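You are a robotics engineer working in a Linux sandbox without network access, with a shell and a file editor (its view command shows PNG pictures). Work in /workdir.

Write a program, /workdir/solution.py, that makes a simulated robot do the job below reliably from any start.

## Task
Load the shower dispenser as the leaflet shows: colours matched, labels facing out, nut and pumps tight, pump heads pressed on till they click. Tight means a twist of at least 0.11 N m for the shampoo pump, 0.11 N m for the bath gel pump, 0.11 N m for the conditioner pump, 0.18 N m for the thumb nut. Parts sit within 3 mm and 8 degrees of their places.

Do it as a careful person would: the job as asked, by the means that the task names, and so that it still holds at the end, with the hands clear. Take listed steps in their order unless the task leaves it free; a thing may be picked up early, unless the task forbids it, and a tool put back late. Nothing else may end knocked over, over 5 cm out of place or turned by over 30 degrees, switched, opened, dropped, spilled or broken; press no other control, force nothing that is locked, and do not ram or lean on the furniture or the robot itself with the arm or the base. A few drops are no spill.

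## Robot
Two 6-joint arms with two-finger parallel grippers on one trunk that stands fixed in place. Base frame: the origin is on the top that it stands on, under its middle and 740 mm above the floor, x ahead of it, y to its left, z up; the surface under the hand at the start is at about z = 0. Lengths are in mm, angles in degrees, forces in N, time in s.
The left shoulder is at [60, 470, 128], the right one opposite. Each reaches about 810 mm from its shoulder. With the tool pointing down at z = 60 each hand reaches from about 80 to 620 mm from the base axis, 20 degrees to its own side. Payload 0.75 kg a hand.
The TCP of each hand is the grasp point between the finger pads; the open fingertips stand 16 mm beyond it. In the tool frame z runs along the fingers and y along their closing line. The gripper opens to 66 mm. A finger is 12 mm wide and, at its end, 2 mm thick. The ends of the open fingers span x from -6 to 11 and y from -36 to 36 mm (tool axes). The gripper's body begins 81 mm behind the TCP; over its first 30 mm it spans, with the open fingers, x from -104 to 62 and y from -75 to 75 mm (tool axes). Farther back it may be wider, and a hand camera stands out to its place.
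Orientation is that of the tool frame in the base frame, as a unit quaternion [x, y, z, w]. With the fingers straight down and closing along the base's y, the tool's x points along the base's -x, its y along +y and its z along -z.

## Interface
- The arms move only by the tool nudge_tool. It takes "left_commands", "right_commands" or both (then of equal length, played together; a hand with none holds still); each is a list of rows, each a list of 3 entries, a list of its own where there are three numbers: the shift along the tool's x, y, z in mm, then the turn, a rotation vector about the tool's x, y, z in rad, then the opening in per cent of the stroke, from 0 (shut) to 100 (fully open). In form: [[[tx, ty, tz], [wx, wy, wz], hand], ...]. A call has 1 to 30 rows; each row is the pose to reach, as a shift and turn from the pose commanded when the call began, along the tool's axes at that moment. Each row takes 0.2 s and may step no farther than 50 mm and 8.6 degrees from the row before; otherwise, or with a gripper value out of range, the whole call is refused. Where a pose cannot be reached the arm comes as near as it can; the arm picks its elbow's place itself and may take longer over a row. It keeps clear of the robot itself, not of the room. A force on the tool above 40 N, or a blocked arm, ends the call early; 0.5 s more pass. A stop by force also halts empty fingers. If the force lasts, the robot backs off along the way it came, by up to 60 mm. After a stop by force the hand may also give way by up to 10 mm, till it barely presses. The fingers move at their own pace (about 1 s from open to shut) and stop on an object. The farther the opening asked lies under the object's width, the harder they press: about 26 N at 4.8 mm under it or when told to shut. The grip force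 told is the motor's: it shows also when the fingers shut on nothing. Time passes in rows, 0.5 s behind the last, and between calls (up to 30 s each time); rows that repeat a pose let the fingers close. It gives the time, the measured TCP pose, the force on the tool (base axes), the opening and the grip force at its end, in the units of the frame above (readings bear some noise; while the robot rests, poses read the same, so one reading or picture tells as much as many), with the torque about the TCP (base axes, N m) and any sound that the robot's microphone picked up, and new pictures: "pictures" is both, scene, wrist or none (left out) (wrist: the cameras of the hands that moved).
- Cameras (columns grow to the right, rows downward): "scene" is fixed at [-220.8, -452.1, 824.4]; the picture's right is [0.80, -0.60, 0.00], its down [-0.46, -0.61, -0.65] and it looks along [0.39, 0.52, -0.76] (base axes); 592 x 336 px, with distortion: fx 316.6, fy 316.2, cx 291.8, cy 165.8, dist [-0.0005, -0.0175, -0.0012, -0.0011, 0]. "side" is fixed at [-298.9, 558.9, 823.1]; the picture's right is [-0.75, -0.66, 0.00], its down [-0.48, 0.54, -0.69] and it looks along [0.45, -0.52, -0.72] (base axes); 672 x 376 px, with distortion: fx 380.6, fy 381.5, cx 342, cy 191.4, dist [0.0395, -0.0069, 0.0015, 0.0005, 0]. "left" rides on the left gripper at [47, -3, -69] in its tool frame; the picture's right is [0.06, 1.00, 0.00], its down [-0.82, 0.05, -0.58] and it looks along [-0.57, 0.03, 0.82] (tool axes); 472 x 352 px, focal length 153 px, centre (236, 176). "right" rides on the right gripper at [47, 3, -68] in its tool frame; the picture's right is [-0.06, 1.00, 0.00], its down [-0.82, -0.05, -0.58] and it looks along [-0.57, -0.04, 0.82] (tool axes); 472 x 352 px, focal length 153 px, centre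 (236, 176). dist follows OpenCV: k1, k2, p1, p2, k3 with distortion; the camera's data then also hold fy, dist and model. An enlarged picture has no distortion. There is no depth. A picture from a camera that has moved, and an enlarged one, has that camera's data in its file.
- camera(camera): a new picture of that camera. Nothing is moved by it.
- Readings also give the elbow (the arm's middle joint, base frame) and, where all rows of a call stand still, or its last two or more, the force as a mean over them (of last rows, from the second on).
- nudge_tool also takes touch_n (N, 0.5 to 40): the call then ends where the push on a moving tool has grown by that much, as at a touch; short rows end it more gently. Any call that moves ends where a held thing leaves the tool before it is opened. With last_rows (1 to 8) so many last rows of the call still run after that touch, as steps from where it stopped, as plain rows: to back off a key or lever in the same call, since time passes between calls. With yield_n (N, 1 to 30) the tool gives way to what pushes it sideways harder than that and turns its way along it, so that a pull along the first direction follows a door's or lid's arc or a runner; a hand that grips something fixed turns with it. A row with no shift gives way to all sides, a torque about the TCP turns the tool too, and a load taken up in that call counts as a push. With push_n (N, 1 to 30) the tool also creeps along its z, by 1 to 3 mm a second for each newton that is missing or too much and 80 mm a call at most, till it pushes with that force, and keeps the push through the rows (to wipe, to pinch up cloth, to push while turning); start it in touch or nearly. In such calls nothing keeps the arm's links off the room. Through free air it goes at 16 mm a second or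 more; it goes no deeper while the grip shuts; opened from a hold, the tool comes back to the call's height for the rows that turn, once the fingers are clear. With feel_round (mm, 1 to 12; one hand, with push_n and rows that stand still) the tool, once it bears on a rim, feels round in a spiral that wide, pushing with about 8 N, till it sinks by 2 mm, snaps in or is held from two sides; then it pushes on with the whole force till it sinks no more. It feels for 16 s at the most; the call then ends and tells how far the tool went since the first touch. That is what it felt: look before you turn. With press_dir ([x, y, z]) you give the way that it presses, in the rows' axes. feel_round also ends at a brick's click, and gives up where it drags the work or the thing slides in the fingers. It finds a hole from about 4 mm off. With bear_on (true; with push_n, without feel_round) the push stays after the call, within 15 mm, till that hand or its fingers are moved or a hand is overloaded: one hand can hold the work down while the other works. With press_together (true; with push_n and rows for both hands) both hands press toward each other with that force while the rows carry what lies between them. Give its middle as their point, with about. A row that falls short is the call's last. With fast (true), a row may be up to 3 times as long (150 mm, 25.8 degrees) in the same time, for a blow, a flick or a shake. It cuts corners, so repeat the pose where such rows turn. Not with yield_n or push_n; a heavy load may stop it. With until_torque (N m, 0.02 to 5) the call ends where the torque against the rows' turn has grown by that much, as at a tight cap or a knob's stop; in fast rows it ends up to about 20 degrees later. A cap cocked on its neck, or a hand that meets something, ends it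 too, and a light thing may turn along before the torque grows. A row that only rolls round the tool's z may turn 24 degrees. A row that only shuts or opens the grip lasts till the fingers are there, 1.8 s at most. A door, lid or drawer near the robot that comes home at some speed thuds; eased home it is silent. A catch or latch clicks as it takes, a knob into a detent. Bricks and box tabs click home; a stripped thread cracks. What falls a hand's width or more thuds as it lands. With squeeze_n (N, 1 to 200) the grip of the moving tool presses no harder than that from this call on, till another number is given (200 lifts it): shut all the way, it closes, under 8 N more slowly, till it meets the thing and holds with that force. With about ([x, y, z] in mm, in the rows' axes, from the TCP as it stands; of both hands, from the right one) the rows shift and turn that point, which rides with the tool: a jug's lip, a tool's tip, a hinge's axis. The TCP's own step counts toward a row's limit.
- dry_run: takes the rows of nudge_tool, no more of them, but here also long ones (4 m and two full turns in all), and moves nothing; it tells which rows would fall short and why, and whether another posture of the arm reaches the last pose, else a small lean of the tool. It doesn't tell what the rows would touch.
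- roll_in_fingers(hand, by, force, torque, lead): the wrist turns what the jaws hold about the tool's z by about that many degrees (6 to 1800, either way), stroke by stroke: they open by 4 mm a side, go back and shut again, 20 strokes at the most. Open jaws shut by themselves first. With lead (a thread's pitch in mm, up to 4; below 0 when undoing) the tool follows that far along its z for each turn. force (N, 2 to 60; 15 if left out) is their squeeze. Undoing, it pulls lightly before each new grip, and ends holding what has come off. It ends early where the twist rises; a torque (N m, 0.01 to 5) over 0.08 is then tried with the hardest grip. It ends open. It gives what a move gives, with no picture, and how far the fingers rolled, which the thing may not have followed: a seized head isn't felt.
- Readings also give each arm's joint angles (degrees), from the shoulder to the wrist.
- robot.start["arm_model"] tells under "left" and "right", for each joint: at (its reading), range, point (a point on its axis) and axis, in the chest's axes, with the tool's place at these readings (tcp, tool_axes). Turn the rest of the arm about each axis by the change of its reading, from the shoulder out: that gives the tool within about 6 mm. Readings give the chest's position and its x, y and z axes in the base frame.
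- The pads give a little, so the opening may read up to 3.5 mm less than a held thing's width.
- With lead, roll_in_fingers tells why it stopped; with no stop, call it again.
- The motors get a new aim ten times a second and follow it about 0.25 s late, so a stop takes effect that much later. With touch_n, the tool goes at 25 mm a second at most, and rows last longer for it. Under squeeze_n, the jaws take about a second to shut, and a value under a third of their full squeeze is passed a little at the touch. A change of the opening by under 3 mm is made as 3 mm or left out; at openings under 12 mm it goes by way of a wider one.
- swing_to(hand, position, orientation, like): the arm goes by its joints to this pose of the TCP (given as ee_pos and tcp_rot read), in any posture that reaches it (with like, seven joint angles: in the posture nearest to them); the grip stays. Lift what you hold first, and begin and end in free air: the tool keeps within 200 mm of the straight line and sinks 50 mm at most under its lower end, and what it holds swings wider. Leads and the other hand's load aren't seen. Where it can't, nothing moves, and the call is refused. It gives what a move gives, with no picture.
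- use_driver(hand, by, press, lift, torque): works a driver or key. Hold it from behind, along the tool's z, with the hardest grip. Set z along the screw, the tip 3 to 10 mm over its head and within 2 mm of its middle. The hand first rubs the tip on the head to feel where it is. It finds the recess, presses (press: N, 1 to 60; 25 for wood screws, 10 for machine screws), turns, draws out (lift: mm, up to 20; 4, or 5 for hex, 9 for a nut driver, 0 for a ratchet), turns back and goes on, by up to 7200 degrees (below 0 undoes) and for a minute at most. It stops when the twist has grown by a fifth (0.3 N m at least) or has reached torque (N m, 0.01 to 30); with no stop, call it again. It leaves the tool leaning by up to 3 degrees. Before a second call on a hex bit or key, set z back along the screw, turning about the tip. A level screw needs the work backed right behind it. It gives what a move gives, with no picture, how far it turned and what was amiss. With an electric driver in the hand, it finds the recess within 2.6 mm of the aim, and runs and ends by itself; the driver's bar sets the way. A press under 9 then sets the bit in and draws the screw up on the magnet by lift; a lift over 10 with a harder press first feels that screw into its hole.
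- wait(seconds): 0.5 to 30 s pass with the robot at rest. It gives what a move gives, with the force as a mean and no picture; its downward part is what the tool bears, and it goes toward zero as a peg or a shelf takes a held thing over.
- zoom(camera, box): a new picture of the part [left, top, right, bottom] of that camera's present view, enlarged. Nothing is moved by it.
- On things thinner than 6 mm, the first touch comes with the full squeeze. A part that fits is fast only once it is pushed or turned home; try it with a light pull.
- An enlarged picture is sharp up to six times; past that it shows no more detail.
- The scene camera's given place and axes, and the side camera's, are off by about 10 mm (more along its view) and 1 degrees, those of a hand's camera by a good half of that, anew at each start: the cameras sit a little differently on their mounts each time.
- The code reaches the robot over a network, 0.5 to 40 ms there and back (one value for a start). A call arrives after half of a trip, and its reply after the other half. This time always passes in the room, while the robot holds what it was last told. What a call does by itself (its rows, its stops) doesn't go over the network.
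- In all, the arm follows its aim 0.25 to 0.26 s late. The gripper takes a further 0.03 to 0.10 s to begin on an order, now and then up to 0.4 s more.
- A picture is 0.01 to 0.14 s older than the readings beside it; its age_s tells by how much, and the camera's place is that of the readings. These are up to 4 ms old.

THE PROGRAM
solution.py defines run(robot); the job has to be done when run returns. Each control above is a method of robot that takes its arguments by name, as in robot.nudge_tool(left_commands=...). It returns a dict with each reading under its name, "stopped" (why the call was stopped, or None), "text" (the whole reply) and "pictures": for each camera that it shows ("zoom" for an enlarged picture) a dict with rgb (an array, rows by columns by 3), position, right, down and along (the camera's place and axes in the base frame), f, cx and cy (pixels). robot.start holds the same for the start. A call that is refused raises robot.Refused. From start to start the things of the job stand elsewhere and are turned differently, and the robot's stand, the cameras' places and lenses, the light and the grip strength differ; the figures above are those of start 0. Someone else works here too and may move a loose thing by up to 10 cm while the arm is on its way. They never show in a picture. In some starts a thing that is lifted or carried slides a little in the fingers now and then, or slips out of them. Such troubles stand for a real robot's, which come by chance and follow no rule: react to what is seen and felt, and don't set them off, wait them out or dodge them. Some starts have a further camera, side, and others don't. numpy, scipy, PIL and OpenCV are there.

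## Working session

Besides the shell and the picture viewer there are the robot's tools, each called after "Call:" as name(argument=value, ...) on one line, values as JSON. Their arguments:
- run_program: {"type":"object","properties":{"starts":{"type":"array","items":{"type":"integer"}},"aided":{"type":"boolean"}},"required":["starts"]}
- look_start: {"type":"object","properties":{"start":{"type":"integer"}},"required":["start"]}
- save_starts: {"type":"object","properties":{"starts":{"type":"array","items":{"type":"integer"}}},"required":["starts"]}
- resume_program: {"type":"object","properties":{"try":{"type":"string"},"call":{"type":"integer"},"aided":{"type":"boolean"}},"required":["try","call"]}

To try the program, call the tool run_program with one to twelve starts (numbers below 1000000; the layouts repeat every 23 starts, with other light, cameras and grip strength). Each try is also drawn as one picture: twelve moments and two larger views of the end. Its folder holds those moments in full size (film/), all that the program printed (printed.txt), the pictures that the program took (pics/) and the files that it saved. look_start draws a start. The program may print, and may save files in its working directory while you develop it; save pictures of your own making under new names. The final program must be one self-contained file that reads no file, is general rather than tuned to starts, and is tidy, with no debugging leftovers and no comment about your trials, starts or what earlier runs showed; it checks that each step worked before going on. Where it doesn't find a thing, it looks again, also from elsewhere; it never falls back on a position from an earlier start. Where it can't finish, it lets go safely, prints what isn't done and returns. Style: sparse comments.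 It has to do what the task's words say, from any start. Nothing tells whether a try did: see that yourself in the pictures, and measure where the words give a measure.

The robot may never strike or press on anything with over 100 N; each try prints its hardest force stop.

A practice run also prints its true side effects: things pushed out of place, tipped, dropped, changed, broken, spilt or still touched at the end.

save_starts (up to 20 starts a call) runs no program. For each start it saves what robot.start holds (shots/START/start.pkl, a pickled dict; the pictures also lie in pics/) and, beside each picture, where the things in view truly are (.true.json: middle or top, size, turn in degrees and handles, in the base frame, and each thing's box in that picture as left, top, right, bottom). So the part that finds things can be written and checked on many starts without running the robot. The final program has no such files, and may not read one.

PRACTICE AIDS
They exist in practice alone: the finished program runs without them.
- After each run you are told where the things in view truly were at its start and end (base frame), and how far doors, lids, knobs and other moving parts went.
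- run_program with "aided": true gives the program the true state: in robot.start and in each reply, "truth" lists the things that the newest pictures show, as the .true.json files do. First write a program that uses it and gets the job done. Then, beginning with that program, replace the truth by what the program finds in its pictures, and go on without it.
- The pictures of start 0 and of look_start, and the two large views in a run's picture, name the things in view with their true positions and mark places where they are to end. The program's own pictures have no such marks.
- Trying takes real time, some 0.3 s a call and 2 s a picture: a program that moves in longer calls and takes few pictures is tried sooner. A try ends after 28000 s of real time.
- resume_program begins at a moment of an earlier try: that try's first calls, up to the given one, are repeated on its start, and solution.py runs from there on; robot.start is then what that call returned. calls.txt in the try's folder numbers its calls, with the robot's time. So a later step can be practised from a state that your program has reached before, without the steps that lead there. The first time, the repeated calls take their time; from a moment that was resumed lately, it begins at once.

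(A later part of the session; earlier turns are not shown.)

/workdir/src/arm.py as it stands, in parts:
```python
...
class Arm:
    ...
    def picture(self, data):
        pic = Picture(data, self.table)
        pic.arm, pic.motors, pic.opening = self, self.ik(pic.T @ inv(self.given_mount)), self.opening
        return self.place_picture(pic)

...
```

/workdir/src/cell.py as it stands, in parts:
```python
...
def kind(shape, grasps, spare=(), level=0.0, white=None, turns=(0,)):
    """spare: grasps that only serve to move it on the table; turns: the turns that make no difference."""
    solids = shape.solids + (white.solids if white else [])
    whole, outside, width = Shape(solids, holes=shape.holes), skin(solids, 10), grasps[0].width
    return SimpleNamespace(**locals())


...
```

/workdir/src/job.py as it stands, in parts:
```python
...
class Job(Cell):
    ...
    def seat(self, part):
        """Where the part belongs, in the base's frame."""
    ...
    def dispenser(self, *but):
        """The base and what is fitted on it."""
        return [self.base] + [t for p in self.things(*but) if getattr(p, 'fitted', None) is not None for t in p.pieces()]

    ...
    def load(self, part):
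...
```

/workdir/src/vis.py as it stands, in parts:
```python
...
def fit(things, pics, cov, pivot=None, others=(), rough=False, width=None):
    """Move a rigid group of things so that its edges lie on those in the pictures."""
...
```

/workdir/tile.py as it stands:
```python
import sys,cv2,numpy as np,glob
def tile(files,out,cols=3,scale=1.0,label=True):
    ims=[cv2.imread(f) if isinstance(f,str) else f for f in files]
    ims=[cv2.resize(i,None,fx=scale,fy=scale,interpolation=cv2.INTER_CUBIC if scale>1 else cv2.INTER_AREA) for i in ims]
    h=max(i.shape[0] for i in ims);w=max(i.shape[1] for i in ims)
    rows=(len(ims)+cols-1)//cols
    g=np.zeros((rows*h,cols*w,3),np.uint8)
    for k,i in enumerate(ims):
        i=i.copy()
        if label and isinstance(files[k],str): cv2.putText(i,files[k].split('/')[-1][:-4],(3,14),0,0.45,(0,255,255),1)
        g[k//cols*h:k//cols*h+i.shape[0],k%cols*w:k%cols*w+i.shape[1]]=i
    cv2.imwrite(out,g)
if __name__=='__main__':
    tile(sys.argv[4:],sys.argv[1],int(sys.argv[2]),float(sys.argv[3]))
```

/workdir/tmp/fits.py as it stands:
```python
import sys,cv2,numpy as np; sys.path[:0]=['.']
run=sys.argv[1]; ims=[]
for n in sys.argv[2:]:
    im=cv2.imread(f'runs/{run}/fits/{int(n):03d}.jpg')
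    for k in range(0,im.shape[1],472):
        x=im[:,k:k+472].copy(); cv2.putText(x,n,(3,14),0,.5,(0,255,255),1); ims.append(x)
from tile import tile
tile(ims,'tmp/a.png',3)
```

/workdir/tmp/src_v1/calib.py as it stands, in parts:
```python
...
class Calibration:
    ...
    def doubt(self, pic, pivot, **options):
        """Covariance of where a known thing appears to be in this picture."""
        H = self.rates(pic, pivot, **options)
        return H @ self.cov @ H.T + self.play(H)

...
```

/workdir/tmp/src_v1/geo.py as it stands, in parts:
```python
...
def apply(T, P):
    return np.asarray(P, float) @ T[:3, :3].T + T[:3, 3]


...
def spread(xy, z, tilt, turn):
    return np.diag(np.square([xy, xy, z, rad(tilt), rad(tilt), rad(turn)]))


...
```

```bash
cd /workdir; ls runs/036_start7/pics | grep png | sed -n '200,300p' | tr '\n' ' '; sed -n 425,460p runs/036_start7/log.txt | cut -c1-110
```

```text
1891_zoom.png 1898_zoom.png 1901_zoom.png 1915_zoom.png 1916_zoom.png 1927_zoom.png 1929_zoom.png 1932_zoom.png 1941_zoom.png 1944_zoom.png 1959_zoom.png 195_zoom.png 1960_zoom.png 1973_zoom.png 1975_zoom.png 1978_zoom.png 1989_zoom.png 198_zoom.png 1992_zoom.png 199_zoom.png 2005_zoom.png 2006_zoom.png 200_zoom.png 2019_zoom.png 2021_zoom.png 2023_zoom.png 2034_zoom.png 2037_zoom.png 2050_zoom.png 2051_zoom.png 2063_zoom.png 2065_zoom.png 2067_zoom.png 206_zoom.png 2076_zoom.png 2079_zoom.png 207_zoom.png 208_zoom.png 2092_zoom.png 2093_zoom.png 2105_zoom.png 2107_zoom.png 2110_zoom.png 2118_zoom.png 211_zoom.png 2121_zoom.png 212_zoom.png 2137_zoom.png 2138_zoom.png 213_zoom.png 2151_zoom.png 2153_zoom.png 2156_zoom.png 2165_zoom.png 2168_zoom.png 2181_zoom.png 2182_zoom.png 2193_zoom.png 2195_zoom.png 2197_zoom.png 2207_zoom.png 220_zoom.png 2210_zoom.png 221_zoom.png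 2223_zoom.png 2224_zoom.png 222_zoom.png 2237_zoom.png 2239_zoom.png 2241_zoom.png 2247_zoom.png 2250_zoom.png 2265_zoom.png 2266_zoom.png 2279_zoom.png 2282_zoom.png 2285_zoom.png 2296_zoom.png 2299_zoom.png 232_zoom.png 233_zoom.png 234_zoom.png 238_zoom.png 239_zoom.png 240_zoom.png 247_zoom.png 248_zoom.png 249_zoom.png 253_zoom.png 254_zoom.png 255_zoom.png 262_zoom.png 263_zoom.png 264_zoom.png 267_zoom.png 268_zoom.png 269_zoom.png 275_zoom.png 276_zoom.png 277_zoom.png 288_zoom.png  457 328.1       < slide_in True
 457 328.1     > let_go left 70
 459 330.4       < set_opening 50.0 -> 49.9 0N
 460 331.9     > check left shampoo bottle 0 2.2
 460 331.9       > measure left shampoo bottle 0
 462 331.9         fit#171 view None  0.86 n700 [-0.0 -2.4 1.5 | -0.1 -0.2 0.0] sd [0.1 0.2 0.2 | 0.1 0.1 0.1]
 464 336.1         < go left T([147.5  14.2 212.9] y180 l150) q[ 92.  19.  72. -30.  90.  92.]
 466 336.1         fit#172 view None  0.51 n1784 [-1.3 1.1 1.6 | -0.8 1.7 1.0] sd [0.2 0.1 0.2 | 0.1 0.1 0.1]
 466 336.1         fit#173 measure green  0.66 n664 [-0.0 -2.2 -0.7 | -0.9 -0.0 0.0] sd [0.2 0.2 0.1 | 0.1 0.1
 466 336.1         fit#174 measure green R 0.66 n658 [-0.0 -2.4 -0.8 | -0.9 -0.0 -0.0] sd [0.2 0.2 0.1 | 0.1 0
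 466 336.1         note measure 0.66 [-0.05 -2.22 -0.71] [-0.89 -0.01  0.03] tq -0.15 tw -0.00 F [0.4, -8.3, -
 466 336.1       note label_signs [-0.18  0.    0.    0.03] [0.65 0.   0.   0.31] tq -0.15 tw -0.00 F [0.4, -8
 466 336.1   > recover shampoo bottle the label of the shampoo bottle does not face out
 467 337.3     < set_opening 65.8 -> 65.8 0N
 468 338.4   > load shampoo bottle
 468 338.4     > bring shampoo bottle
 468 338.4       > inspect shampoo bottle
 470 343.6         < go left T([124.7 -27.6 245.7] y43 l180) q[ 83.  35.  35.   0. 110. -54.]
 471 343.6         fit#175 look green R 1.00 n333 [-1.8 -1.1 0.4 | -0.1 -0.0 -0.1] sd [0.0 0.1 0.3 | 0.1 0.1 0
 472 343.6         fit#176 look green  1.00 n385 [-0.0 0.0 -0.0 | -0.0 0.0 -0.1] sd [0.0 0.0 0.2 | 0.1 0.1 0.2
 472 343.6         > find_label left shampoo bottle
 473 343.6           note label_signs [-0.29  0.    0.    0.04] [0.65 0.   0.   0.31] tq -0.02 tw 0.04 F [-2.2
 475 347.1           < go left T([ 98.5 -52.4 190.4] y-20 l180) q[  86.   38.   41.   -0.  102. -114.]
 476 347.1           fit#177 look green  0.88 n432 [-0.7 1.3 0.1 | 0.2 0.1 -0.1] sd [0.0 0.1 0.1 | 0.1 0.1 0.1
 477 347.1           note label_signs [-0.33  0.    0.    0.  ] [0.65 0.   0.   0.31] tq 0.03 tw 0.03 F [0.5, 
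 479 350.8           < go left T([253.1 -50.6 207.3] y57 l165) q[ 65.  40.  35.  13.  97. -56.]
 480 350.8           fit#178 look green  0.88 n326 [0.8 -2.4 0.6 | -0.2 0.3 0.1] sd [0.2 0.0 0.2 | 0.1 0.2 0.2
 481 350.8           note label_signs [-0.29  0.    0.09  0.19] [0.66 0.   0.63 0.32] tq 0.02 tw -0.04 F [-4.1
 483 353.4           < go left T([144.6  54.  229.1] y77 l150) q[ 71.  -4. 100.  18.  59. -37.]
 484 353.4           fit#179 look green  0.92 n246 [0.6 -2.1 0.7 | -0.3 -0.3 -0.3] sd [0.1 0.3 0.3 | 0.2 0.1 0
 485 353.4           note label_signs [-0.31  0.    0.14  0.11] [0.66 0.   0.64 0.97] tq -0.07 tw -0.05 F [3.6
 487 357.0           < go left T([ 97.  -31.  209.1] y147 l165) q[ 91.  23.  63. -13.  86.  58.]
 488 357.0           fit#180 look green  0.96 n363 [3.6 3.3 -1.2 | 0.3 -0.3 0.3] sd [0.2 0.0 0.2 | 0.1 0.1 0.3
 489 357.0           note label_signs [1.19 0.   0.41 0.35] [1.3  0.   0.63 0.93] tq -0.06 tw -0.01 F [0.2, 14
 490 357.0       < plan_to_seat {0.2, left, {T([-0.  -2.4 96. ] y90 l180), 42, 8, T([0. 0. 0.] y0 l0)}, T([0. 
 490 357.0       > take left shampoo bottle {T([-0.  -2.4 96. ] y90 l180), 42, 8, T([0. 0. 0.] y0 l0)}
```

```bash
cd /workdir; python tmp/fits.py 036_start7 172 173 180
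```

```text
(no output)
```

View /workdir/tmp/a.png

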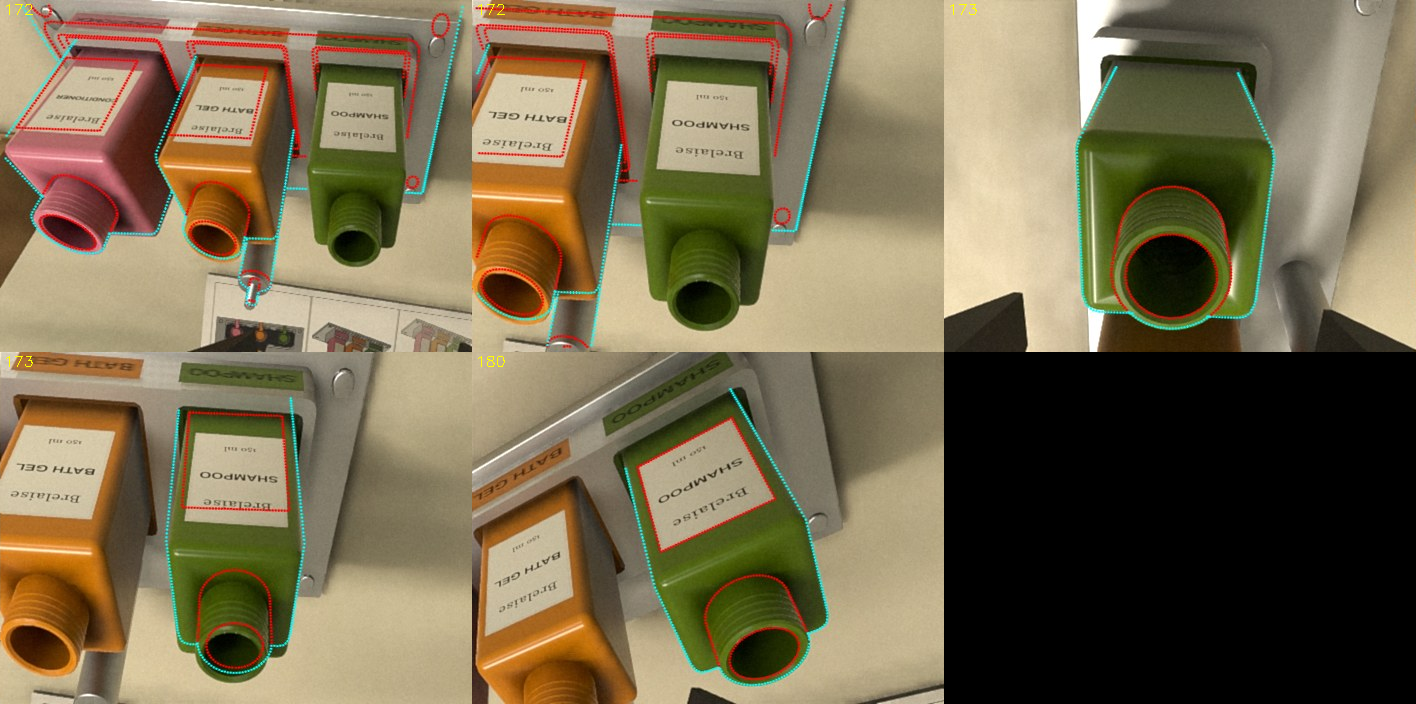

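```bash
cd /workdir; grep -E 'fit#[0-9]* view|go left T\(\[14[0-9].*l150' runs/036_start7/log.txt | sed 's/   */ /g; s/ sd .*//' | head -40; for r in runs/036*; do echo $r $(grep -E 'fit#[0-9]* view' $r/log.txt | sed 's/.*None *//' | awk '{print $1}' | sort -n | head -8); done; cat src/calib.py
```

```text
 143 131.9 fit#45 view None 0.80 n802 [0.5 -2.8 2.4 | 0.2 0.2 -0.2]
 147 135.1 fit#46 view None 0.86 n1421 [2.8 -0.8 1.9 | -0.1 0.1 0.1]
 412 296.6 fit#151 view None 0.88 n1023 [0.3 -3.0 2.7 | -0.1 -0.1 -0.1]
 414 300.9 < go left T([148. -45.7 212.9] y180 l150) q[ 91. 35. 47. -30. 98. 87.]
 416 300.9 fit#152 view None 0.82 n1929 [2.8 0.6 1.3 | -0.3 -0.1 0.2]
 462 331.9 fit#171 view None 0.86 n700 [-0.0 -2.4 1.5 | -0.1 -0.2 0.0]
 464 336.1 < go left T([147.5 14.2 212.9] y180 l150) q[ 92. 19. 72. -30. 90. 92.]
 466 336.1 fit#172 view None 0.51 n1784 [-1.3 1.1 1.6 | -0.8 1.7 1.0]
 483 353.4 < go left T([144.6 54. 229.1] y77 l150) q[ 71. -4. 100. 18. 59. -37.]
 563 398.9 fit#213 view None 0.64 n826 [-0.1 0.0 3.3 | -0.1 -0.1 -0.0]
 565 403.1 < go left T([147.5 14.2 212.9] y180 l150) q[ 92. 20. 71. -30. 90. 92.]
 567 403.1 fit#214 view None 0.52 n1782 [-1.4 1.1 1.6 | -0.9 1.7 1.1]
 690 480.4 fit#257 view None 0.69 n806 [-0.0 0.4 2.5 | -0.0 -0.1 -0.1]
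 692 484.6 < go left T([147.5 14.2 212.9] y180 l150) q[ 92. 19. 71. -30. 90. 92.]
 694 484.6 fit#258 view None 0.51 n1786 [-1.4 1.3 1.6 | -0.9 1.8 1.0]
 760 528.0 fit#289 view None 0.67 n827 [-0.0 0.6 2.8 | -0.1 -0.1 -0.0]
 762 532.2 < go left T([147.5 14.2 212.9] y180 l150) q[ 92. 20. 71. -30. 90. 92.]
 764 532.2 fit#290 view None 0.52 n1787 [-1.2 1.0 1.2 | -0.8 1.8 1.0]
 828 575.8 fit#315 view None 0.86 n694 [-0.1 -2.6 1.9 | -0.3 -0.3 0.1]
 830 580.0 < go left T([147.5 14.2 212.9] y180 l150) q[ 92. 20. 71. -30. 90. 92.]
 832 580.0 fit#316 view None 0.50 n1784 [-1.5 1.0 1.4 | -0.9 1.7 1.1]
 931 643.5 fit#350 view None 0.66 n814 [-0.2 0.3 3.1 | -0.0 -0.1 -0.0]
 933 647.8 < go left T([147.5 14.2 212.9] y180 l150) q[ 92. 20. 71. -30. 90. 92.]
 935 647.8 fit#351 view None 0.52 n1782 [-1.5 1.2 1.3 | -0.8 1.6 1.1]
 952 665.3 < go left T([146.2 54.2 229.2] y77 l150) q[ 71. -4. 100. 18. 59. -37.]
1001 694.0 fit#374 view None 0.67 n741 [-0.6 1.2 3.0 | -0.2 -0.3 -0.3]
1003 698.2 < go left T([147.5 14.2 212.9] y180 l150) q[ 92. 19. 72. -30. 90. 92.]
1005 698.2 fit#375 view None 0.80 n1662 [3.4 0.8 1.1 | -0.7 -0.1 -0.2]
runs/036_start1 0.72 0.73 0.76 0.76 0.77 0.79 0.80 0.81
runs/036_start10 0.82 0.83 0.84 0.88 0.89 0.89 0.90 0.92
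runs/036_start14 0.77 0.79 0.80 0.80 0.82 0.82 0.83 0.83
runs/036_start2 0.74 0.75 0.75 0.76 0.76 0.77 0.77 0.78
runs/036_start22 0.72 0.78 0.81 0.82 0.82 0.82 0.82 0.84
runs/036_start4 0.76 0.77 0.77 0.78 0.78 0.78 0.79 0.79
runs/036_start7 0.50 0.51 0.51 0.52 0.52 0.52 0.64 0.66
runs/036_start9 0.76 0.78 0.78 0.79 0.80 0.82 0.82 0.83
from arm import *


# ---------------------------------------------------------------- calibration

class Calibration:
    """Joint offsets and camera mounts of both arms, and the base's place, from views of base and fingers."""

    def __init__(self, arms):
        self.arms, self.views, self.x = arms, [], np.zeros(27)
        self.prior = np.diag(np.square(np.r_[np.tile(np.r_[rad([2.0] * 6), 4, 4, 6, rad([0.7] * 3)], 2), 500, 500, 3]))
        self.cov = self.prior

    @property
    def base(self):
        return pose([*self.x[24:26], 0], rz(self.x[26]))

    def rates(self, pic, pivot, joints=True, base=False):
        """How a point that is fixed in the picture moves with each unknown."""
        H, k = np.zeros((6, 27)), 12 * self.arms.index(pic.arm)
        if joints:
            H[:, k:k + 6] = pic.arm.jacobian(pic.motors + pic.arm.offset, apply(inv(pic.tool), pivot))
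        H[:, k + 6:k + 12] = lever(pivot - pic.eye) @ np.kron(np.eye(2), pic.T[:3, :3])
        if base:
            H[:, 24:] = -lever(pivot - self.base[:3, 3])[:, [0, 1, 5]]
        return H

    def play(self, H):
        return H[:, np.r_[0:6, 12:18]] @ H[:, np.r_[0:6, 12:18]].T * rad(0.1) ** 2 + spread(0.25, 0.25, 0.08, 0.08)

    def doubt(self, pic, pivot, **options):
        """Covariance of where a known thing appears to be in this picture."""
        H = self.rates(pic, pivot, **options)
        return H @ self.cov @ H.T + self.play(H)

    def add(self, pic, T, found, fingers=False):
        T = found.move @ T
        self.views.append((pic, inv(pic.T) @ T, apply(inv(T), found.pivot + found.x[:3]), found.info, fingers))
        for _ in range(3):
            A = np.linalg.inv(self.prior)
            b = -A @ np.r_[self.x[:24], 0, 0, 0]
            for pic, seen, point, info, fingers in self.views:
                pic.arm.place_picture(pic)
                seen, known = pic.T @ seen @ pose(point), (pic.tool if fingers else self.base) @ pose(point)
                H, miss = self.rates(pic, seen[:3, 3], not fingers, not fingers), gap(seen, known)
                W = np.linalg.solve(np.eye(6) + info @ self.play(H), info)
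                W = W / (1 + miss @ W @ miss / 30) if _ else W
                A, b = A + H.T @ W @ H, b - H.T @ W @ miss
            self.cov = np.linalg.inv(A)
            self.x += self.cov @ b
            for arm, x in zip(self.arms, self.x[:24].reshape(2, 12)):
                arm.offset, arm.mount = x[:6].copy(), arm.given_mount @ pose(x[6:9], rot(x[9:]))
        for view in self.views:
            view[0].arm.place_picture(view[0])

    def see_fingers(self, pic):
        pivot = apply(pic.tool, [0, 0, 12])
        found = fit([pic.fingers], [pic], self.doubt(pic, pivot, joints=False), pivot, rough=True)
        if found.share > 0.6:
            self.add(pic, pic.tool, found, True)
        return found.share > 0.6

    def see_base(self, pic, others=(), least=0.6):
        pivot = apply(self.base, [15, 0, 25])
        cov = 2 * self.doubt(pic, pivot, base=True)
        found = fit([Thing(BASE, self.base)], [pic], cov, pivot, [pic.fingers, *others], rough=np.trace(cov[:3, :3]) > 25)
        good = found.share > least and found.count > 150
        if good:
            self.add(pic, self.base, found)
        return good

    def find_base(self, pic):
        found, T = search_base(pic)
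        good = found.share > 0.82 and found.count > 150
        if good:
            if not any(not view[4] for view in self.views):
                self.x[24:] = *(found.move @ T)[:2, 3], heading(found.move @ T)
            self.add(pic, T, found)
        return good


def search_base(pic):
    """Match the pockets' rims over the whole picture; gives the best fit and the pose that it started from."""
    grid = np.stack(np.meshgrid(np.arange(-120, 440, 2.0), np.arange(-360, 360, 2.0), RIM), -1)[:, :, 0]
    uv = pic.project(grid)
    field = edge_field(pic.sample(pic.rgb, uv), 1.2) * np.float32(pic.inside(uv))[..., None]
    rims = np.array([e[:6] for e in BASE.edges if abs(e[2] - RIM) < 1]).reshape(-1, 2, 3)[..., :2]
    scores = []
    for yaw in rad(np.arange(0, 180, 4)):
        for scale in 0.46, 0.5, 0.54:
            template = np.zeros((111, 111, 2), np.float32)
            for a, b in rims @ rz(yaw)[:2, :2].T * scale + 55:
                turn = 2 * np.arctan2(*(b - a)[::-1])
                cv2.line(template, a.round().astype(int), b.round().astype(int), (-np.cos(turn), -np.sin(turn)))
            _, score, _, (u, v) = cv2.minMaxLoc(cv2.matchTemplate(field, template, cv2.TM_CCORR))
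            scores.append((score / norm(template, axis=2).sum(), yaw, scale, grid[v + 55, u + 55]))
    _, yaw, scale, p = max(scores, key=lambda s: s[0])
    p, fits = pic.eye + (p - pic.eye) * 0.5 / scale, []
    for flip in 0, np.pi:
        T, A = pose(p - [0, 0, RIM], rz(yaw + flip)), lever(p - pic.eye)
        cov = spread(2, 2, 3, 2) + np.pad(np.outer(p - pic.eye, p - pic.eye) * 0.03 ** 2, (0, 3))
        fits.append((fit([Thing(BASE, T)], [pic], cov, p, [pic.fingers], rough=True), T))
    return max(fits, key=lambda f: f[0].share)
```

```bash
cd /workdir; cat src/vis.py
```

```text
from geo import *


# ---------------------------------------------------------------- shapes

class Solid:
    """Convex piece. It hides what is behind it; with rim, its outline is an edge."""

    def __init__(self, points, rim=True):
        self.points, self.rim = np.asarray(points, float), rim
        self.planes = np.unique(ConvexHull(self.points).equations.round(4), axis=0)
        self.mid = (self.points.min(0) + self.points.max(0)) / 2
        self.radius = norm(self.points - self.mid, axis=1).max()

    def crossed(self, eye, P, grow):
        """Where the rays from the eye (0) to the points (1) enter it; inf if they miss."""
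        out = np.full(len(P), np.inf)
        d = P - eye
        near = norm(np.cross(d, self.mid - eye), axis=1) < (self.radius + grow + 1) * norm(d, axis=1)
        if near.any():
            rate = d[near] @ self.planes[:, :3].T
            t = (grow - self.planes[:, :3] @ eye - self.planes[:, 3]) / np.where(abs(rate) < 1e-9, 1e-9, rate)
            enter, leave = np.where(rate < -1e-9, t, 0).max(1), np.where(rate >= -1e-9, t, np.inf).min(1)
            out[near] = np.where(enter < leave, enter, np.inf)
        return out


class Shape:
    """Convex pieces and sharp edges; an edge is (from, to, normal of each face, outline only). A plate may have holes."""

    def __init__(self, solids, edges=(), holes=()):
        self.solids, self.holes = solids, holes
        self.edges = np.array([np.hstack(e) for e in edges]).reshape(-1, 13)
        self.points = np.vstack([s.points for s in solids])

    def distance(self, P, within=30):
        """At most the distance of each point from the shape; below zero inside it."""
        out = np.full(len(P), np.inf)
        for s in self.solids:
            d = norm(P - s.mid, axis=1) - s.radius
            near = d < within
            d[near] = np.maximum(d[near], (P[near] @ s.planes[:, :3].T + s.planes[:, 3]).max(1))
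            out = np.minimum(out, d)
        return out

    def cloud(self, count, near=-np.inf, far=0.0):
        """Scattered points at a distance between near and far."""
        pad = np.array([far, far, 0])
        P = np.random.default_rng(0).uniform(self.points.min(0) - pad, self.points.max(0) + pad, (20 * count, 3))
        d = self.distance(P)
        return P[(d > near) & (d < far)][:count]


def ring(r, z, at=(0, 0), n=32):
    a = np.arange(n) * 2 * np.pi / n
    r = r * (1 + np.pi ** 2 / 3 / n ** 2)
    return np.c_[at[0] + r * np.cos(a), at[1] + r * np.sin(a), np.full(n, z)]


def oblong(x0, x1, y0, y1, z, r=0.0):
    a = np.linspace(0, np.pi / 2, 4 if r else 1)
    corners = [(x1 - r, y1 - r), (x0 + r, y1 - r), (x0 + r, y0 + r), (x1 - r, y0 + r)]
    return np.array([(x + r * np.cos(b), y + r * np.sin(b), z)
                     for k, (x, y) in enumerate(corners) for b in a + k * np.pi / 2])


def turned(profile, at=(0, 0), rim=True):
    return Solid(np.vstack([ring(r, z, at) for r, z in profile]), rim)


def block(x0, x1, y0, y1, z0, z1, r=0.0, rim=True):
    return Solid(np.vstack([oblong(x0, x1, y0, y1, z, r) for z in (z0, z1)]), rim)


def border(loop, first=(0, 1), second=(1, 0), outline=False):
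    """Edges of a level loop (anticlockwise); each face's normal is given as (outward, up)."""
    edges = []
    for a, b in zip(loop, np.roll(loop, -1, 0)):
        out = np.cross(b - a, [0, 0, 1]) / norm(b - a)
        edges.append((a, b, *(n[0] * out + [0, 0, n[1]] for n in (first, second)), outline))
    return edges


class Thing:
    def __init__(self, shape, T, tint=None):
        self.shape, self.T, self.tint = shape, T, tint

    def at(self, T):
        return Thing(self.shape, T, self.tint)

    def corners(self):
        return apply(self.T, self.shape.points)

    def hides(self, eye, P, grow):
        Ti = inv(self.T)
        eye, P = apply(Ti, eye), apply(Ti, P)
        hidden = np.min([s.crossed(eye, P, grow) for s in self.shape.solids], 0) < 1
        for at, r in self.shape.holes:
            t = np.minimum((np.unique(self.shape.points[:, 2])[:, None] - eye[2]) / np.minimum(P[:, 2] - eye[2], -1e-3), 1)
            hidden &= (norm(eye[:2] + t[..., None] * (P - eye)[:, :2] - at, axis=2) > r - grow).any(0)
        return hidden

    def distance(self, P):
        return self.shape.distance(apply(inv(self.T), P)).min()


# ---------------------------------------------------------------- pictures

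def table_colour(images):
    """Log red/green, green/blue and brightness of the commonest light colour."""
    c = np.log(np.concatenate([cv2.blur(np.float32(im), (3, 3))[:150:2, ::2].reshape(-1, 3) for im in images]) + 4)
    c = np.c_[c[:, 0] - c[:, 1], c[:, 1] - c[:, 2], c.max(1)]
    c = c[c[:, 2] > np.percentile(c[:, 2], 45)]
    usual = np.median(c, 0)
    return np.median(c[norm(c[:, :2] - usual[:2], axis=1) < 0.08], 0)


def edge_field(rgb, blur):
    """Edge directions as doubled angles, so that dark-to-light and light-to-dark add up."""
    grey = np.log(cv2.GaussianBlur(rgb.mean(2), (0, 0), 0.7) + 25)
    g = cv2.Sobel(grey, cv2.CV_32F, 1, 0) + 1j * cv2.Sobel(grey, cv2.CV_32F, 0, 1)
    g = g * g / (abs(g) ** 2 + 0.1)
    return cv2.GaussianBlur(np.float32(np.dstack([g.real, g.imag])), (0, 0), blur)


class Picture:
    def __init__(self, data, table=(0.07, 0.19, 4.9)):
        self.rgb = np.asarray(data['rgb'], np.float32)
        self.h, self.w = self.rgb.shape[:2]
        self.f, self.centre = data['f'], np.array([data['cx'], data['cy']]) - 0.5
        self.T = pose(data['position'], Rotation.from_matrix(np.c_[data['right'], data['down'], data['along']]).as_matrix())
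        self.table, self.masks = table, {}

    @property
    def eye(self):
        return self.T[:3, 3]

    def project(self, P):
        c = apply(inv(self.T), P)
        return self.centre + self.f * c[..., :2] / np.maximum(c[..., 2:], 1)

    def ray(self, uv):
        uv = (np.asarray(uv, float) - self.centre) / self.f
        return np.concatenate([uv, np.ones_like(uv[..., :1])], -1) @ self.T[:3, :3].T

    def on_level(self, uv, z):
        d = self.ray(uv)
        return self.eye + d * (z - self.eye[2]) / np.minimum(d[..., 2:], -1e-3)

    def inside(self, uv, margin=2):
        return (uv >= margin).all(-1) & (uv[..., 0] < self.w - 1 - margin) & (uv[..., 1] < self.h - 1 - margin)

    def sample(self, image, uv):
        uv = np.asarray(uv, np.float32)
        return cv2.remap(image, uv[..., 0], uv[..., 1], cv2.INTER_LINEAR, borderMode=cv2.BORDER_REPLICATE)

    def chroma(self):
        """Log red/green, green/blue and brightness, each against the table's."""
        if 'chroma' not in self.masks:
            c = np.log(cv2.GaussianBlur(self.rgb, (0, 0), 0.8) + 4)
            self.masks['chroma'] = (c[..., 0] - c[..., 1] - float(self.table[0]), c[..., 1] - c[..., 2] - float(self.table[1]),
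                                    c.max(2) - float(self.table[2]))
        return self.masks['chroma']

    def mask(self, tint):
        if tint not in self.masks:
            a, b, light = self.chroma()
            redder = a - 0.28 * np.minimum(b, 1)
            self.masks[tint] = np.float32({
                'green': lambda: ramp(0.35 * b - a, 0.06, 0.3) * ramp(-a, 0, 0.06) * ramp(b, -0.05, 0.1),
                'orange': lambda: ramp(a + 0.35 * b, 0.1, 0.6) * ramp(b, 0, 0.12) * ramp(redder, 0, 0.08),
                'pink': lambda: ramp(a, 0.08, 0.3) * ramp(0.3 * a - b, 0, 0.1),
                'brass': lambda: ramp(b, 0.15, 0.55) * ramp(a, -0.05, 0) * ramp(-redder, -0.09, -0.02),
                'wood': lambda: ramp(a, 0.06, 0.15) * ramp(b, 0.05, 0.15) * ramp(-b, -0.6, -0.4),
                'black': lambda: 0.45 * ramp(-light, 0.3, 1.6) * ramp(-b, -0.6, -0.4) + 0.55 * ramp(-np.hypot(a, b + 0.15), -0.5, -0.3)
                * np.maximum(ramp(-b, 0.04, 0.13) * ramp(-a, -0.12, -0.05) * ramp(-light, 0, 0.4), ramp(-light, 1, 1.4)),
            }[tint]())
        return self.masks[tint]


# ---------------------------------------------------------------- fitting shapes to pictures

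def outline(thing, pic, others=(), step=4.0):
    """Visible edge points of a thing, their normals in the picture, and which border on the background."""
    shape, eye = thing.shape, apply(inv(thing.T), pic.eye)
    e = shape.edges
    first, second = (((eye - e[:, :3]) * e[:, k:k + 3]).sum(1) > 0 for k in (6, 9))
    keep = np.where(e[:, 12] > 0, first != second, first | second)
    A, B, outer = [e[keep, :3]], [e[keep, 3:6]], [e[keep, 12] > 0]
    away = [e[keep, 6:9] + e[keep, 9:12]]
    for s in shape.solids:
        P = apply(thing.T, s.points)
        if s.rim and ((P - pic.eye) @ pic.T[:3, 2]).min() > 5:
            loop = s.points[cv2.convexHull(np.float32(pic.project(P)), returnPoints=False)[:, 0]]
            A, B = A + [loop], B + [np.roll(loop, -1, 0)]
            outer, away = outer + [np.ones(len(loop), bool)], away + [(loop + B[-1]) / 2 - s.mid]
    A, B, outer, away = (np.concatenate(x) for x in (A, B, outer, away))
    a, b = pic.project(apply(thing.T, A)), pic.project(apply(thing.T, B))
    length = np.minimum(norm(b - a, axis=1), 900)
    ends = np.cumsum(length)
    if not len(ends) or ends[-1] < 2 * step:
        return np.zeros((0, 3)), np.zeros((0, 2)), np.zeros(0, bool)
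    along = np.arange(step / 2, ends[-1], step)
    i = np.searchsorted(ends, along)
    Q = B[i] + (A[i] - B[i]) * ((ends[i] - along) / length[i])[:, None]
    P = apply(thing.T, Q)
    uv = pic.project(P)
    normal = (b - a)[i][:, ::-1] * [1, -1] / norm((b - a)[i], axis=1)[:, None]
    side = (pic.project(apply(thing.T, Q + 0.01 * away[i])) - uv) * normal
    normal *= np.where(side.sum(1) < 0, -1, 1)[:, None]
    ok = pic.inside(uv, 4) & ((P - pic.eye) @ pic.T[:3, 2] > 10)
    P, Q, normal, outer = P[ok], Q[ok], normal[ok], outer[i][ok]
    ok = np.ones(len(P), bool)
    if len(P) and not shape.holes:
        enter = np.min([s.crossed(eye, Q, -0.3) for s in shape.solids], 0)
        ok, outer = enter > 1, outer & np.isinf(enter)
    for other in others:
        if ok.any():
            ok[ok] = ~other.hides(pic.eye, P[ok], 0.7)
    return P[ok], normal[ok], outer[ok]


def pixel_rates(pic, P, pivot):
    """Change of each point's pixel with a shift and turn about the pivot: n x 2 x 6."""
    c = apply(inv(pic.T), P)
    R = pic.T[:3, :3].T
    G = pic.f / c[:, 2, None, None] * (R[None, :2] - (c[:, :2] / c[:, 2:])[:, :, None] * R[None, 2:])
    return np.concatenate([G, np.cross((P - pivot)[:, None], G)], 2)


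def edge_peaks(pic, uv, normal, outer, tint, reach):
    """The likeliest edges across each point: their offsets and weights, n x 4."""
    s = np.arange(-reach - 1, reach + 1.01, 0.5)
    line = uv[:, None] + s[None, :, None] * normal[:, None]
    along = normal[:, None, ::-1] * [1, -1]
    c = sum(pic.sample(pic.rgb, line + k * along) for k in (-1.3, 0, 1.3)) / 3
    c = cv2.GaussianBlur(c, (7, 1), 1.0)
    g = norm(c[:, 2:] - c[:, :-2], axis=2)
    lo, mid, hi = g[:, :-2], g[:, 1:-1], g[:, 2:]
    s = s[2:-2]
    contrast = mid / (30 + c[:, 2:-2].mean(2))
    weight = ramp(contrast, 0.025, 0.16) * (mid > lo) * (mid >= hi)
    if tint:
        within, beyond = (pic.sample(pic.mask(tint), line[:, 2:-2] + k * normal[:, None]) for k in (-2.5, 2.5))
        ends = 2 * ramp(within - beyond, 0.05, 0.45) * (1 - 0.7 * ramp(beyond, 0.45, 0.85))
        weight = weight * (0.03 + np.where(outer[:, None], ends, 0.6 * np.maximum(within, beyond)))
    offset = s + 0.25 * (hi - lo) / np.maximum(2 * mid - lo - hi, 1e-3)
    best = np.argsort(-weight * np.exp(-0.5 * (s / reach) ** 2), 1)[:, :4]
    return np.take_along_axis(offset, best, 1), np.take_along_axis(weight, best, 1)


class Fit:
    """move: correction of the things; cov: its covariance at the pivot; share: part of the edges found."""

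    def __init__(self, x, pivot, cov, info, share, count):
        self.x, self.pivot, self.cov, self.info, self.share, self.count = x, pivot, cov, info, share, count
        self.move = motion(x, pivot)


def rough_fit(things, pics, cov, pivot, others=(), tries=300):
    """Search the whole spread for the move that best lays the outlines round their colour."""
    rng = np.random.default_rng(0)
    x, scatter = np.zeros(6), np.linalg.cholesky(cov)
    prior, best = np.linalg.inv(cov), 0.0
    for stage in range(4):
        trials = x + np.vstack([np.zeros(6), rng.normal(size=(tries, 6)) @ scatter.T])
        R = Rotation.from_rotvec(trials[:, 3:]).as_matrix()
        score, count = np.zeros(len(trials)), 0
        D = motion(x, pivot)
        for pic in pics:
            for thing in things:
                P, normal, outer = outline(thing.at(D @ thing.T), pic, others, 5.0)
                keep = np.flatnonzero(outer | (thing.tint is None))
                keep = keep[::1 + len(keep) // 160]
                if len(keep) < 5:
                    continue
                P, normal = apply(inv(D), P[keep]), normal[keep]
                uv = pic.project((P - pivot) @ R.transpose(0, 2, 1) + pivot + trials[:, None, :3])
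                blur = float(np.clip(0.3 * norm(uv.std(0), axis=1).mean(), 1.2, 0.25 * norm(uv[0].std(0)) + 1.2))
                if thing.tint:
                    m = cv2.GaussianBlur(pic.mask(thing.tint), (0, 0), blur)
                    score += (pic.sample(m, uv - 1.5 * blur * normal) - pic.sample(m, uv + 1.5 * blur * normal)).sum(1)
                else:
                    doubled = np.c_[normal[:, 0] ** 2 - normal[:, 1] ** 2, 2 * normal.prod(1)]
                    score += 2 * (pic.sample(edge_field(pic.rgb, 0.5 * blur), uv) * doubled).sum((1, 2))
                count += len(keep)
        if not count:
            return np.zeros(6), 0.0
        score = score / count - 0.004 * ((trials @ prior) * trials).sum(1)
        elite = trials[np.argsort(-score)[:12]]
        x, best = elite[:3].mean(0) if stage else elite[0], score.max()
        scatter = np.linalg.cholesky(0.8 * np.cov(elite.T) + 0.12 * scatter @ scatter.T)
    return x, best


def fit(things, pics, cov, pivot=None, others=(), rough=False, width=None):
    """Move a rigid group of things so that its edges lie on those in the pictures."""
    pivot = things[0].T[:3, 3].copy() if pivot is None else np.asarray(pivot, float)
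    x = rough_fit(things, pics, cov, pivot, others)[0] if rough else np.zeros(6)
    prior = np.linalg.inv(cov)
    info, share, count = np.zeros((6, 6)), 0.0, 0
    for stage in range(3):
        D = motion(x, pivot)
        group = [t.at(D @ t.T) for t in things]
        rows = []
        for pic in pics:
            for t in group:
                P, normal, outer = outline(t, pic, [o for o in group if o is not t] + list(others))
                if len(P):
                    J = np.einsum('nk,nkj->nj', normal, pixel_rates(pic, P, pivot + x[:3]))
                    if width is None:
                        width = 3.0 if rough else float(np.clip(np.sqrt(((J @ cov) * J).sum(1)).mean(), 1.5, 12))
                    rows.append((J, *edge_peaks(pic, pic.project(P), normal, outer, t.tint, int(2.5 * width) + 2)))
        if not rows:
            return Fit(np.zeros(6), pivot, cov, np.zeros((6, 6)), 0.0, 0)
        J, offset, weight = (np.concatenate(v) for v in zip(*rows))
        count, dx = len(J), np.zeros(6)
        last = max(1.0, 0.45 * width) if stage < 2 else 0.8
        for sigma in np.geomspace(width, last, 8):
            miss = offset - (J @ dx)[:, None]
            w = weight * np.exp(-0.5 * (miss / sigma) ** 2)
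            w = w / (w.sum(1, keepdims=True) + 0.08) / (1 + count / 150)
            info = (J.T * w.sum(1)) @ J
            dx += np.linalg.solve(info + prior, J.T @ (w * miss).sum(1) - prior @ (x + dx))
        share = float((((abs(offset - (J @ dx)[:, None]) < 1.5) * weight).max(1) > 0.1).mean())
        x = np.r_[x[:3] + dx[:3], rotvec(rot(dx[3:]) @ rot(x[3:]))]
        width = max(1.3, last)
    return Fit(x, pivot, np.linalg.inv(info + prior), info, share, count)


def refit(things, pics, near, wide, pivot, others):
    """Fit things that are most likely near their given pose, but may have moved."""
    close, far = fit(things, pics, near, pivot, others), fit(things, pics, wide, pivot, others, True)
    return far if far.share > close.share + 0.06 else close
```

```bash
cd /workdir; cat runs/036_start7/pics/465_zoom.json; python - <<'E'
import json,glob
for f in sorted(glob.glob('/workdir/runs/036_start7/pics/*_zoom.json'),key=lambda f:int(f.split('/')[-1].split('_')[0])):
    if '.true' in f: continue
    d=json.load(open(f))
    t=d.get('time_s')
    if t and 331<t<337: print(f,t)
E
grep -n '^46[0-7]' runs/036_start7/calls.txt | cut -c1-200
```

```text
{"position": [166.9, 235.1, 164.1], "right": [0.9161, 0.401, -0.0048], "down": [0.3312, -0.7495, 0.5732], "along": [0.2263, -0.5267, -0.8194], "f": 439.1, "cx": 246.1, "cy": 211.0, "age_s": 0.1}460:460 331.9 s nudge_tool
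461:461 331.9 s zoom
462:462 331.9 s zoom
463:463 335.4 s nudge_tool
464:464 336.1 s swing_to
465:465 336.1 s zoom
466:466 336.1 s zoom
467:467 337.3 s nudge_tool
```

```bash
cd /workdir; cat > tmp/t_view.py <<'E'
import sys,pickle,json,glob,time; sys.path[:0]=['src','.','tmp']
from job import *
from devvis import draw
np.set_printoptions(suppress=True,linewidth=220,precision=1)
j,n=pickle.load(open('runs/036_start7/ck_bottle_orange.pkl','rb'))
arm=j.arms[0]; part=j.parts['bottle','green']; part.fitted=j.seat(part); arm.opening=66
fs=sorted((f for f in glob.glob('runs/036_start7/pics/*_zoom.json')),key=lambda f:int(f.split('/')[-1].split('_')[0]))
def load(f):
    d=json.load(open(f)); d['rgb']=cv2.imread(f[:-4]+'png')[...,::-1]; return arm.picture(d)
hits=[f for f in fs if norm(np.array(json.load(open(f))['position'])-[55,10,225])<25]
print([f.split('/')[-1] for f in hits])
for a,b in list(zip(hits[::2],hits[1::2]))[:4]:
    pics=[load(a),load(b)]; group=j.dispenser(part); pivot=apply(part.T, part.kind.shape.points.mean(0))
    cov=3*j.calib.doubt(pics[0],pivot,base=True); print(np.sqrt(np.diag(cov))*[1,1,1,57,57,57])
    for name,c,rough in ('near',cov,False),('near+',cov+spread(1,1.5,.4,.3),False),('wide',cov+spread(3,3,.7,.5),False),('rough',cov+spread(3,3,.7,.5),True):
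        t=time.time(); f=fit(group,pics,c,pivot,[pics[0].fingers,part],rough); print(name,'%.2f'%f.share,f.x*[1,1,1,57,57,57],'%.1fs'%(time.time()-t))
E
python tmp/t_view.py
```

```text
['501_zoom.json', '502_zoom.json', '1054_zoom.json', '1055_zoom.json']
[1.9 1.6 2.  0.4 0.3 0.3]
near 0.51 [-1.3  1.1  1.6 -0.8  1.7  1. ] 0.1s
near+ 0.82 [ 3.1  0.3  1.4 -0.3 -0.1  0.1] 0.1s
wide 0.82 [ 3.1  0.3  1.4 -0.3 -0.1  0.1] 0.1s
rough 0.82 [ 3.1  0.3  1.4 -0.3 -0.1  0.1] 0.3s
[1.9 1.6 2.  0.4 0.3 0.3]
near 0.80 [ 3.4  0.8  1.1 -0.7 -0.1 -0.2] 0.1s
near+ 0.81 [ 3.4  0.9  1.  -0.8 -0.2 -0.3] 0.1s
wide 0.81 [ 3.4  0.9  1.  -0.8 -0.2 -0.3] 0.1s
rough 0.81 [ 3.4  0.9  1.  -0.8 -0.1 -0.3] 0.3s
```

```bash
cd /workdir; ls; ls src tmp | head -150; wc -l src/*.py; cat tmp/wrap.py
```

```text
exp
pics
runs
shots
solution.py
src
start0
tile.py
tmp
src:
__pycache__
arm.py
calib.py
cell.py
dev.py
devlog.py
devvis.py
find.py
geo.py
job.py
kin.py
shapes.py
vis.py

tmp:
__pycache__
a.png
b.png
ba.py
base1.pkl
base1.py
base2.pkl
base2.py
build.py
cal1.py
calls.py
col.py
dry.py
dry2.pkl
dry3.py
dry4.py
dry5.py
dry6.py
e1.py
e2.py
e3.py
e4.py
exp_head.py
fing1.py
fing2.py
fing3.py
fits.py
h.png
hand1.py
head2.py
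joint.py
lay.py
lg.sh
lk.py
mont.py
n.png
o1.txt
o2.txt
p.png
p1.txt
p2.txt
parts0.py
pole.py
pump2.py
pump3.py
pumps.sh
refit.py
resp.py
scale.py
showlog.py
src_bak_1620
src_bak_1730
src_v1
stiff.py
strain.py
strain2.py
sub.py
sum.sh
t_base.py
t_cal.py
t_col.py
t_find.py
t_foot.py
t_mask.py
t_plan.py
t_rest.py
t_view.py
t_way.py
tri.py
v1.py
var.py
wrap.py
wrap_bak.py
y.png
zooms.py
  286 src/arm.py
  103 src/calib.py
  271 src/cell.py
  104 src/dev.py
   10 src/devlog.py
   41 src/devvis.py
   65 src/find.py
   94 src/geo.py
  511 src/job.py
   35 src/kin.py
  100 src/shapes.py
  334 src/vis.py
 1954 total
import sys; sys.path.insert(0,'/workdir/src')
import dev
from dev import *
dev.SAVE=1; dev.FINELOG=False
def run(robot):
    main(robot)
```

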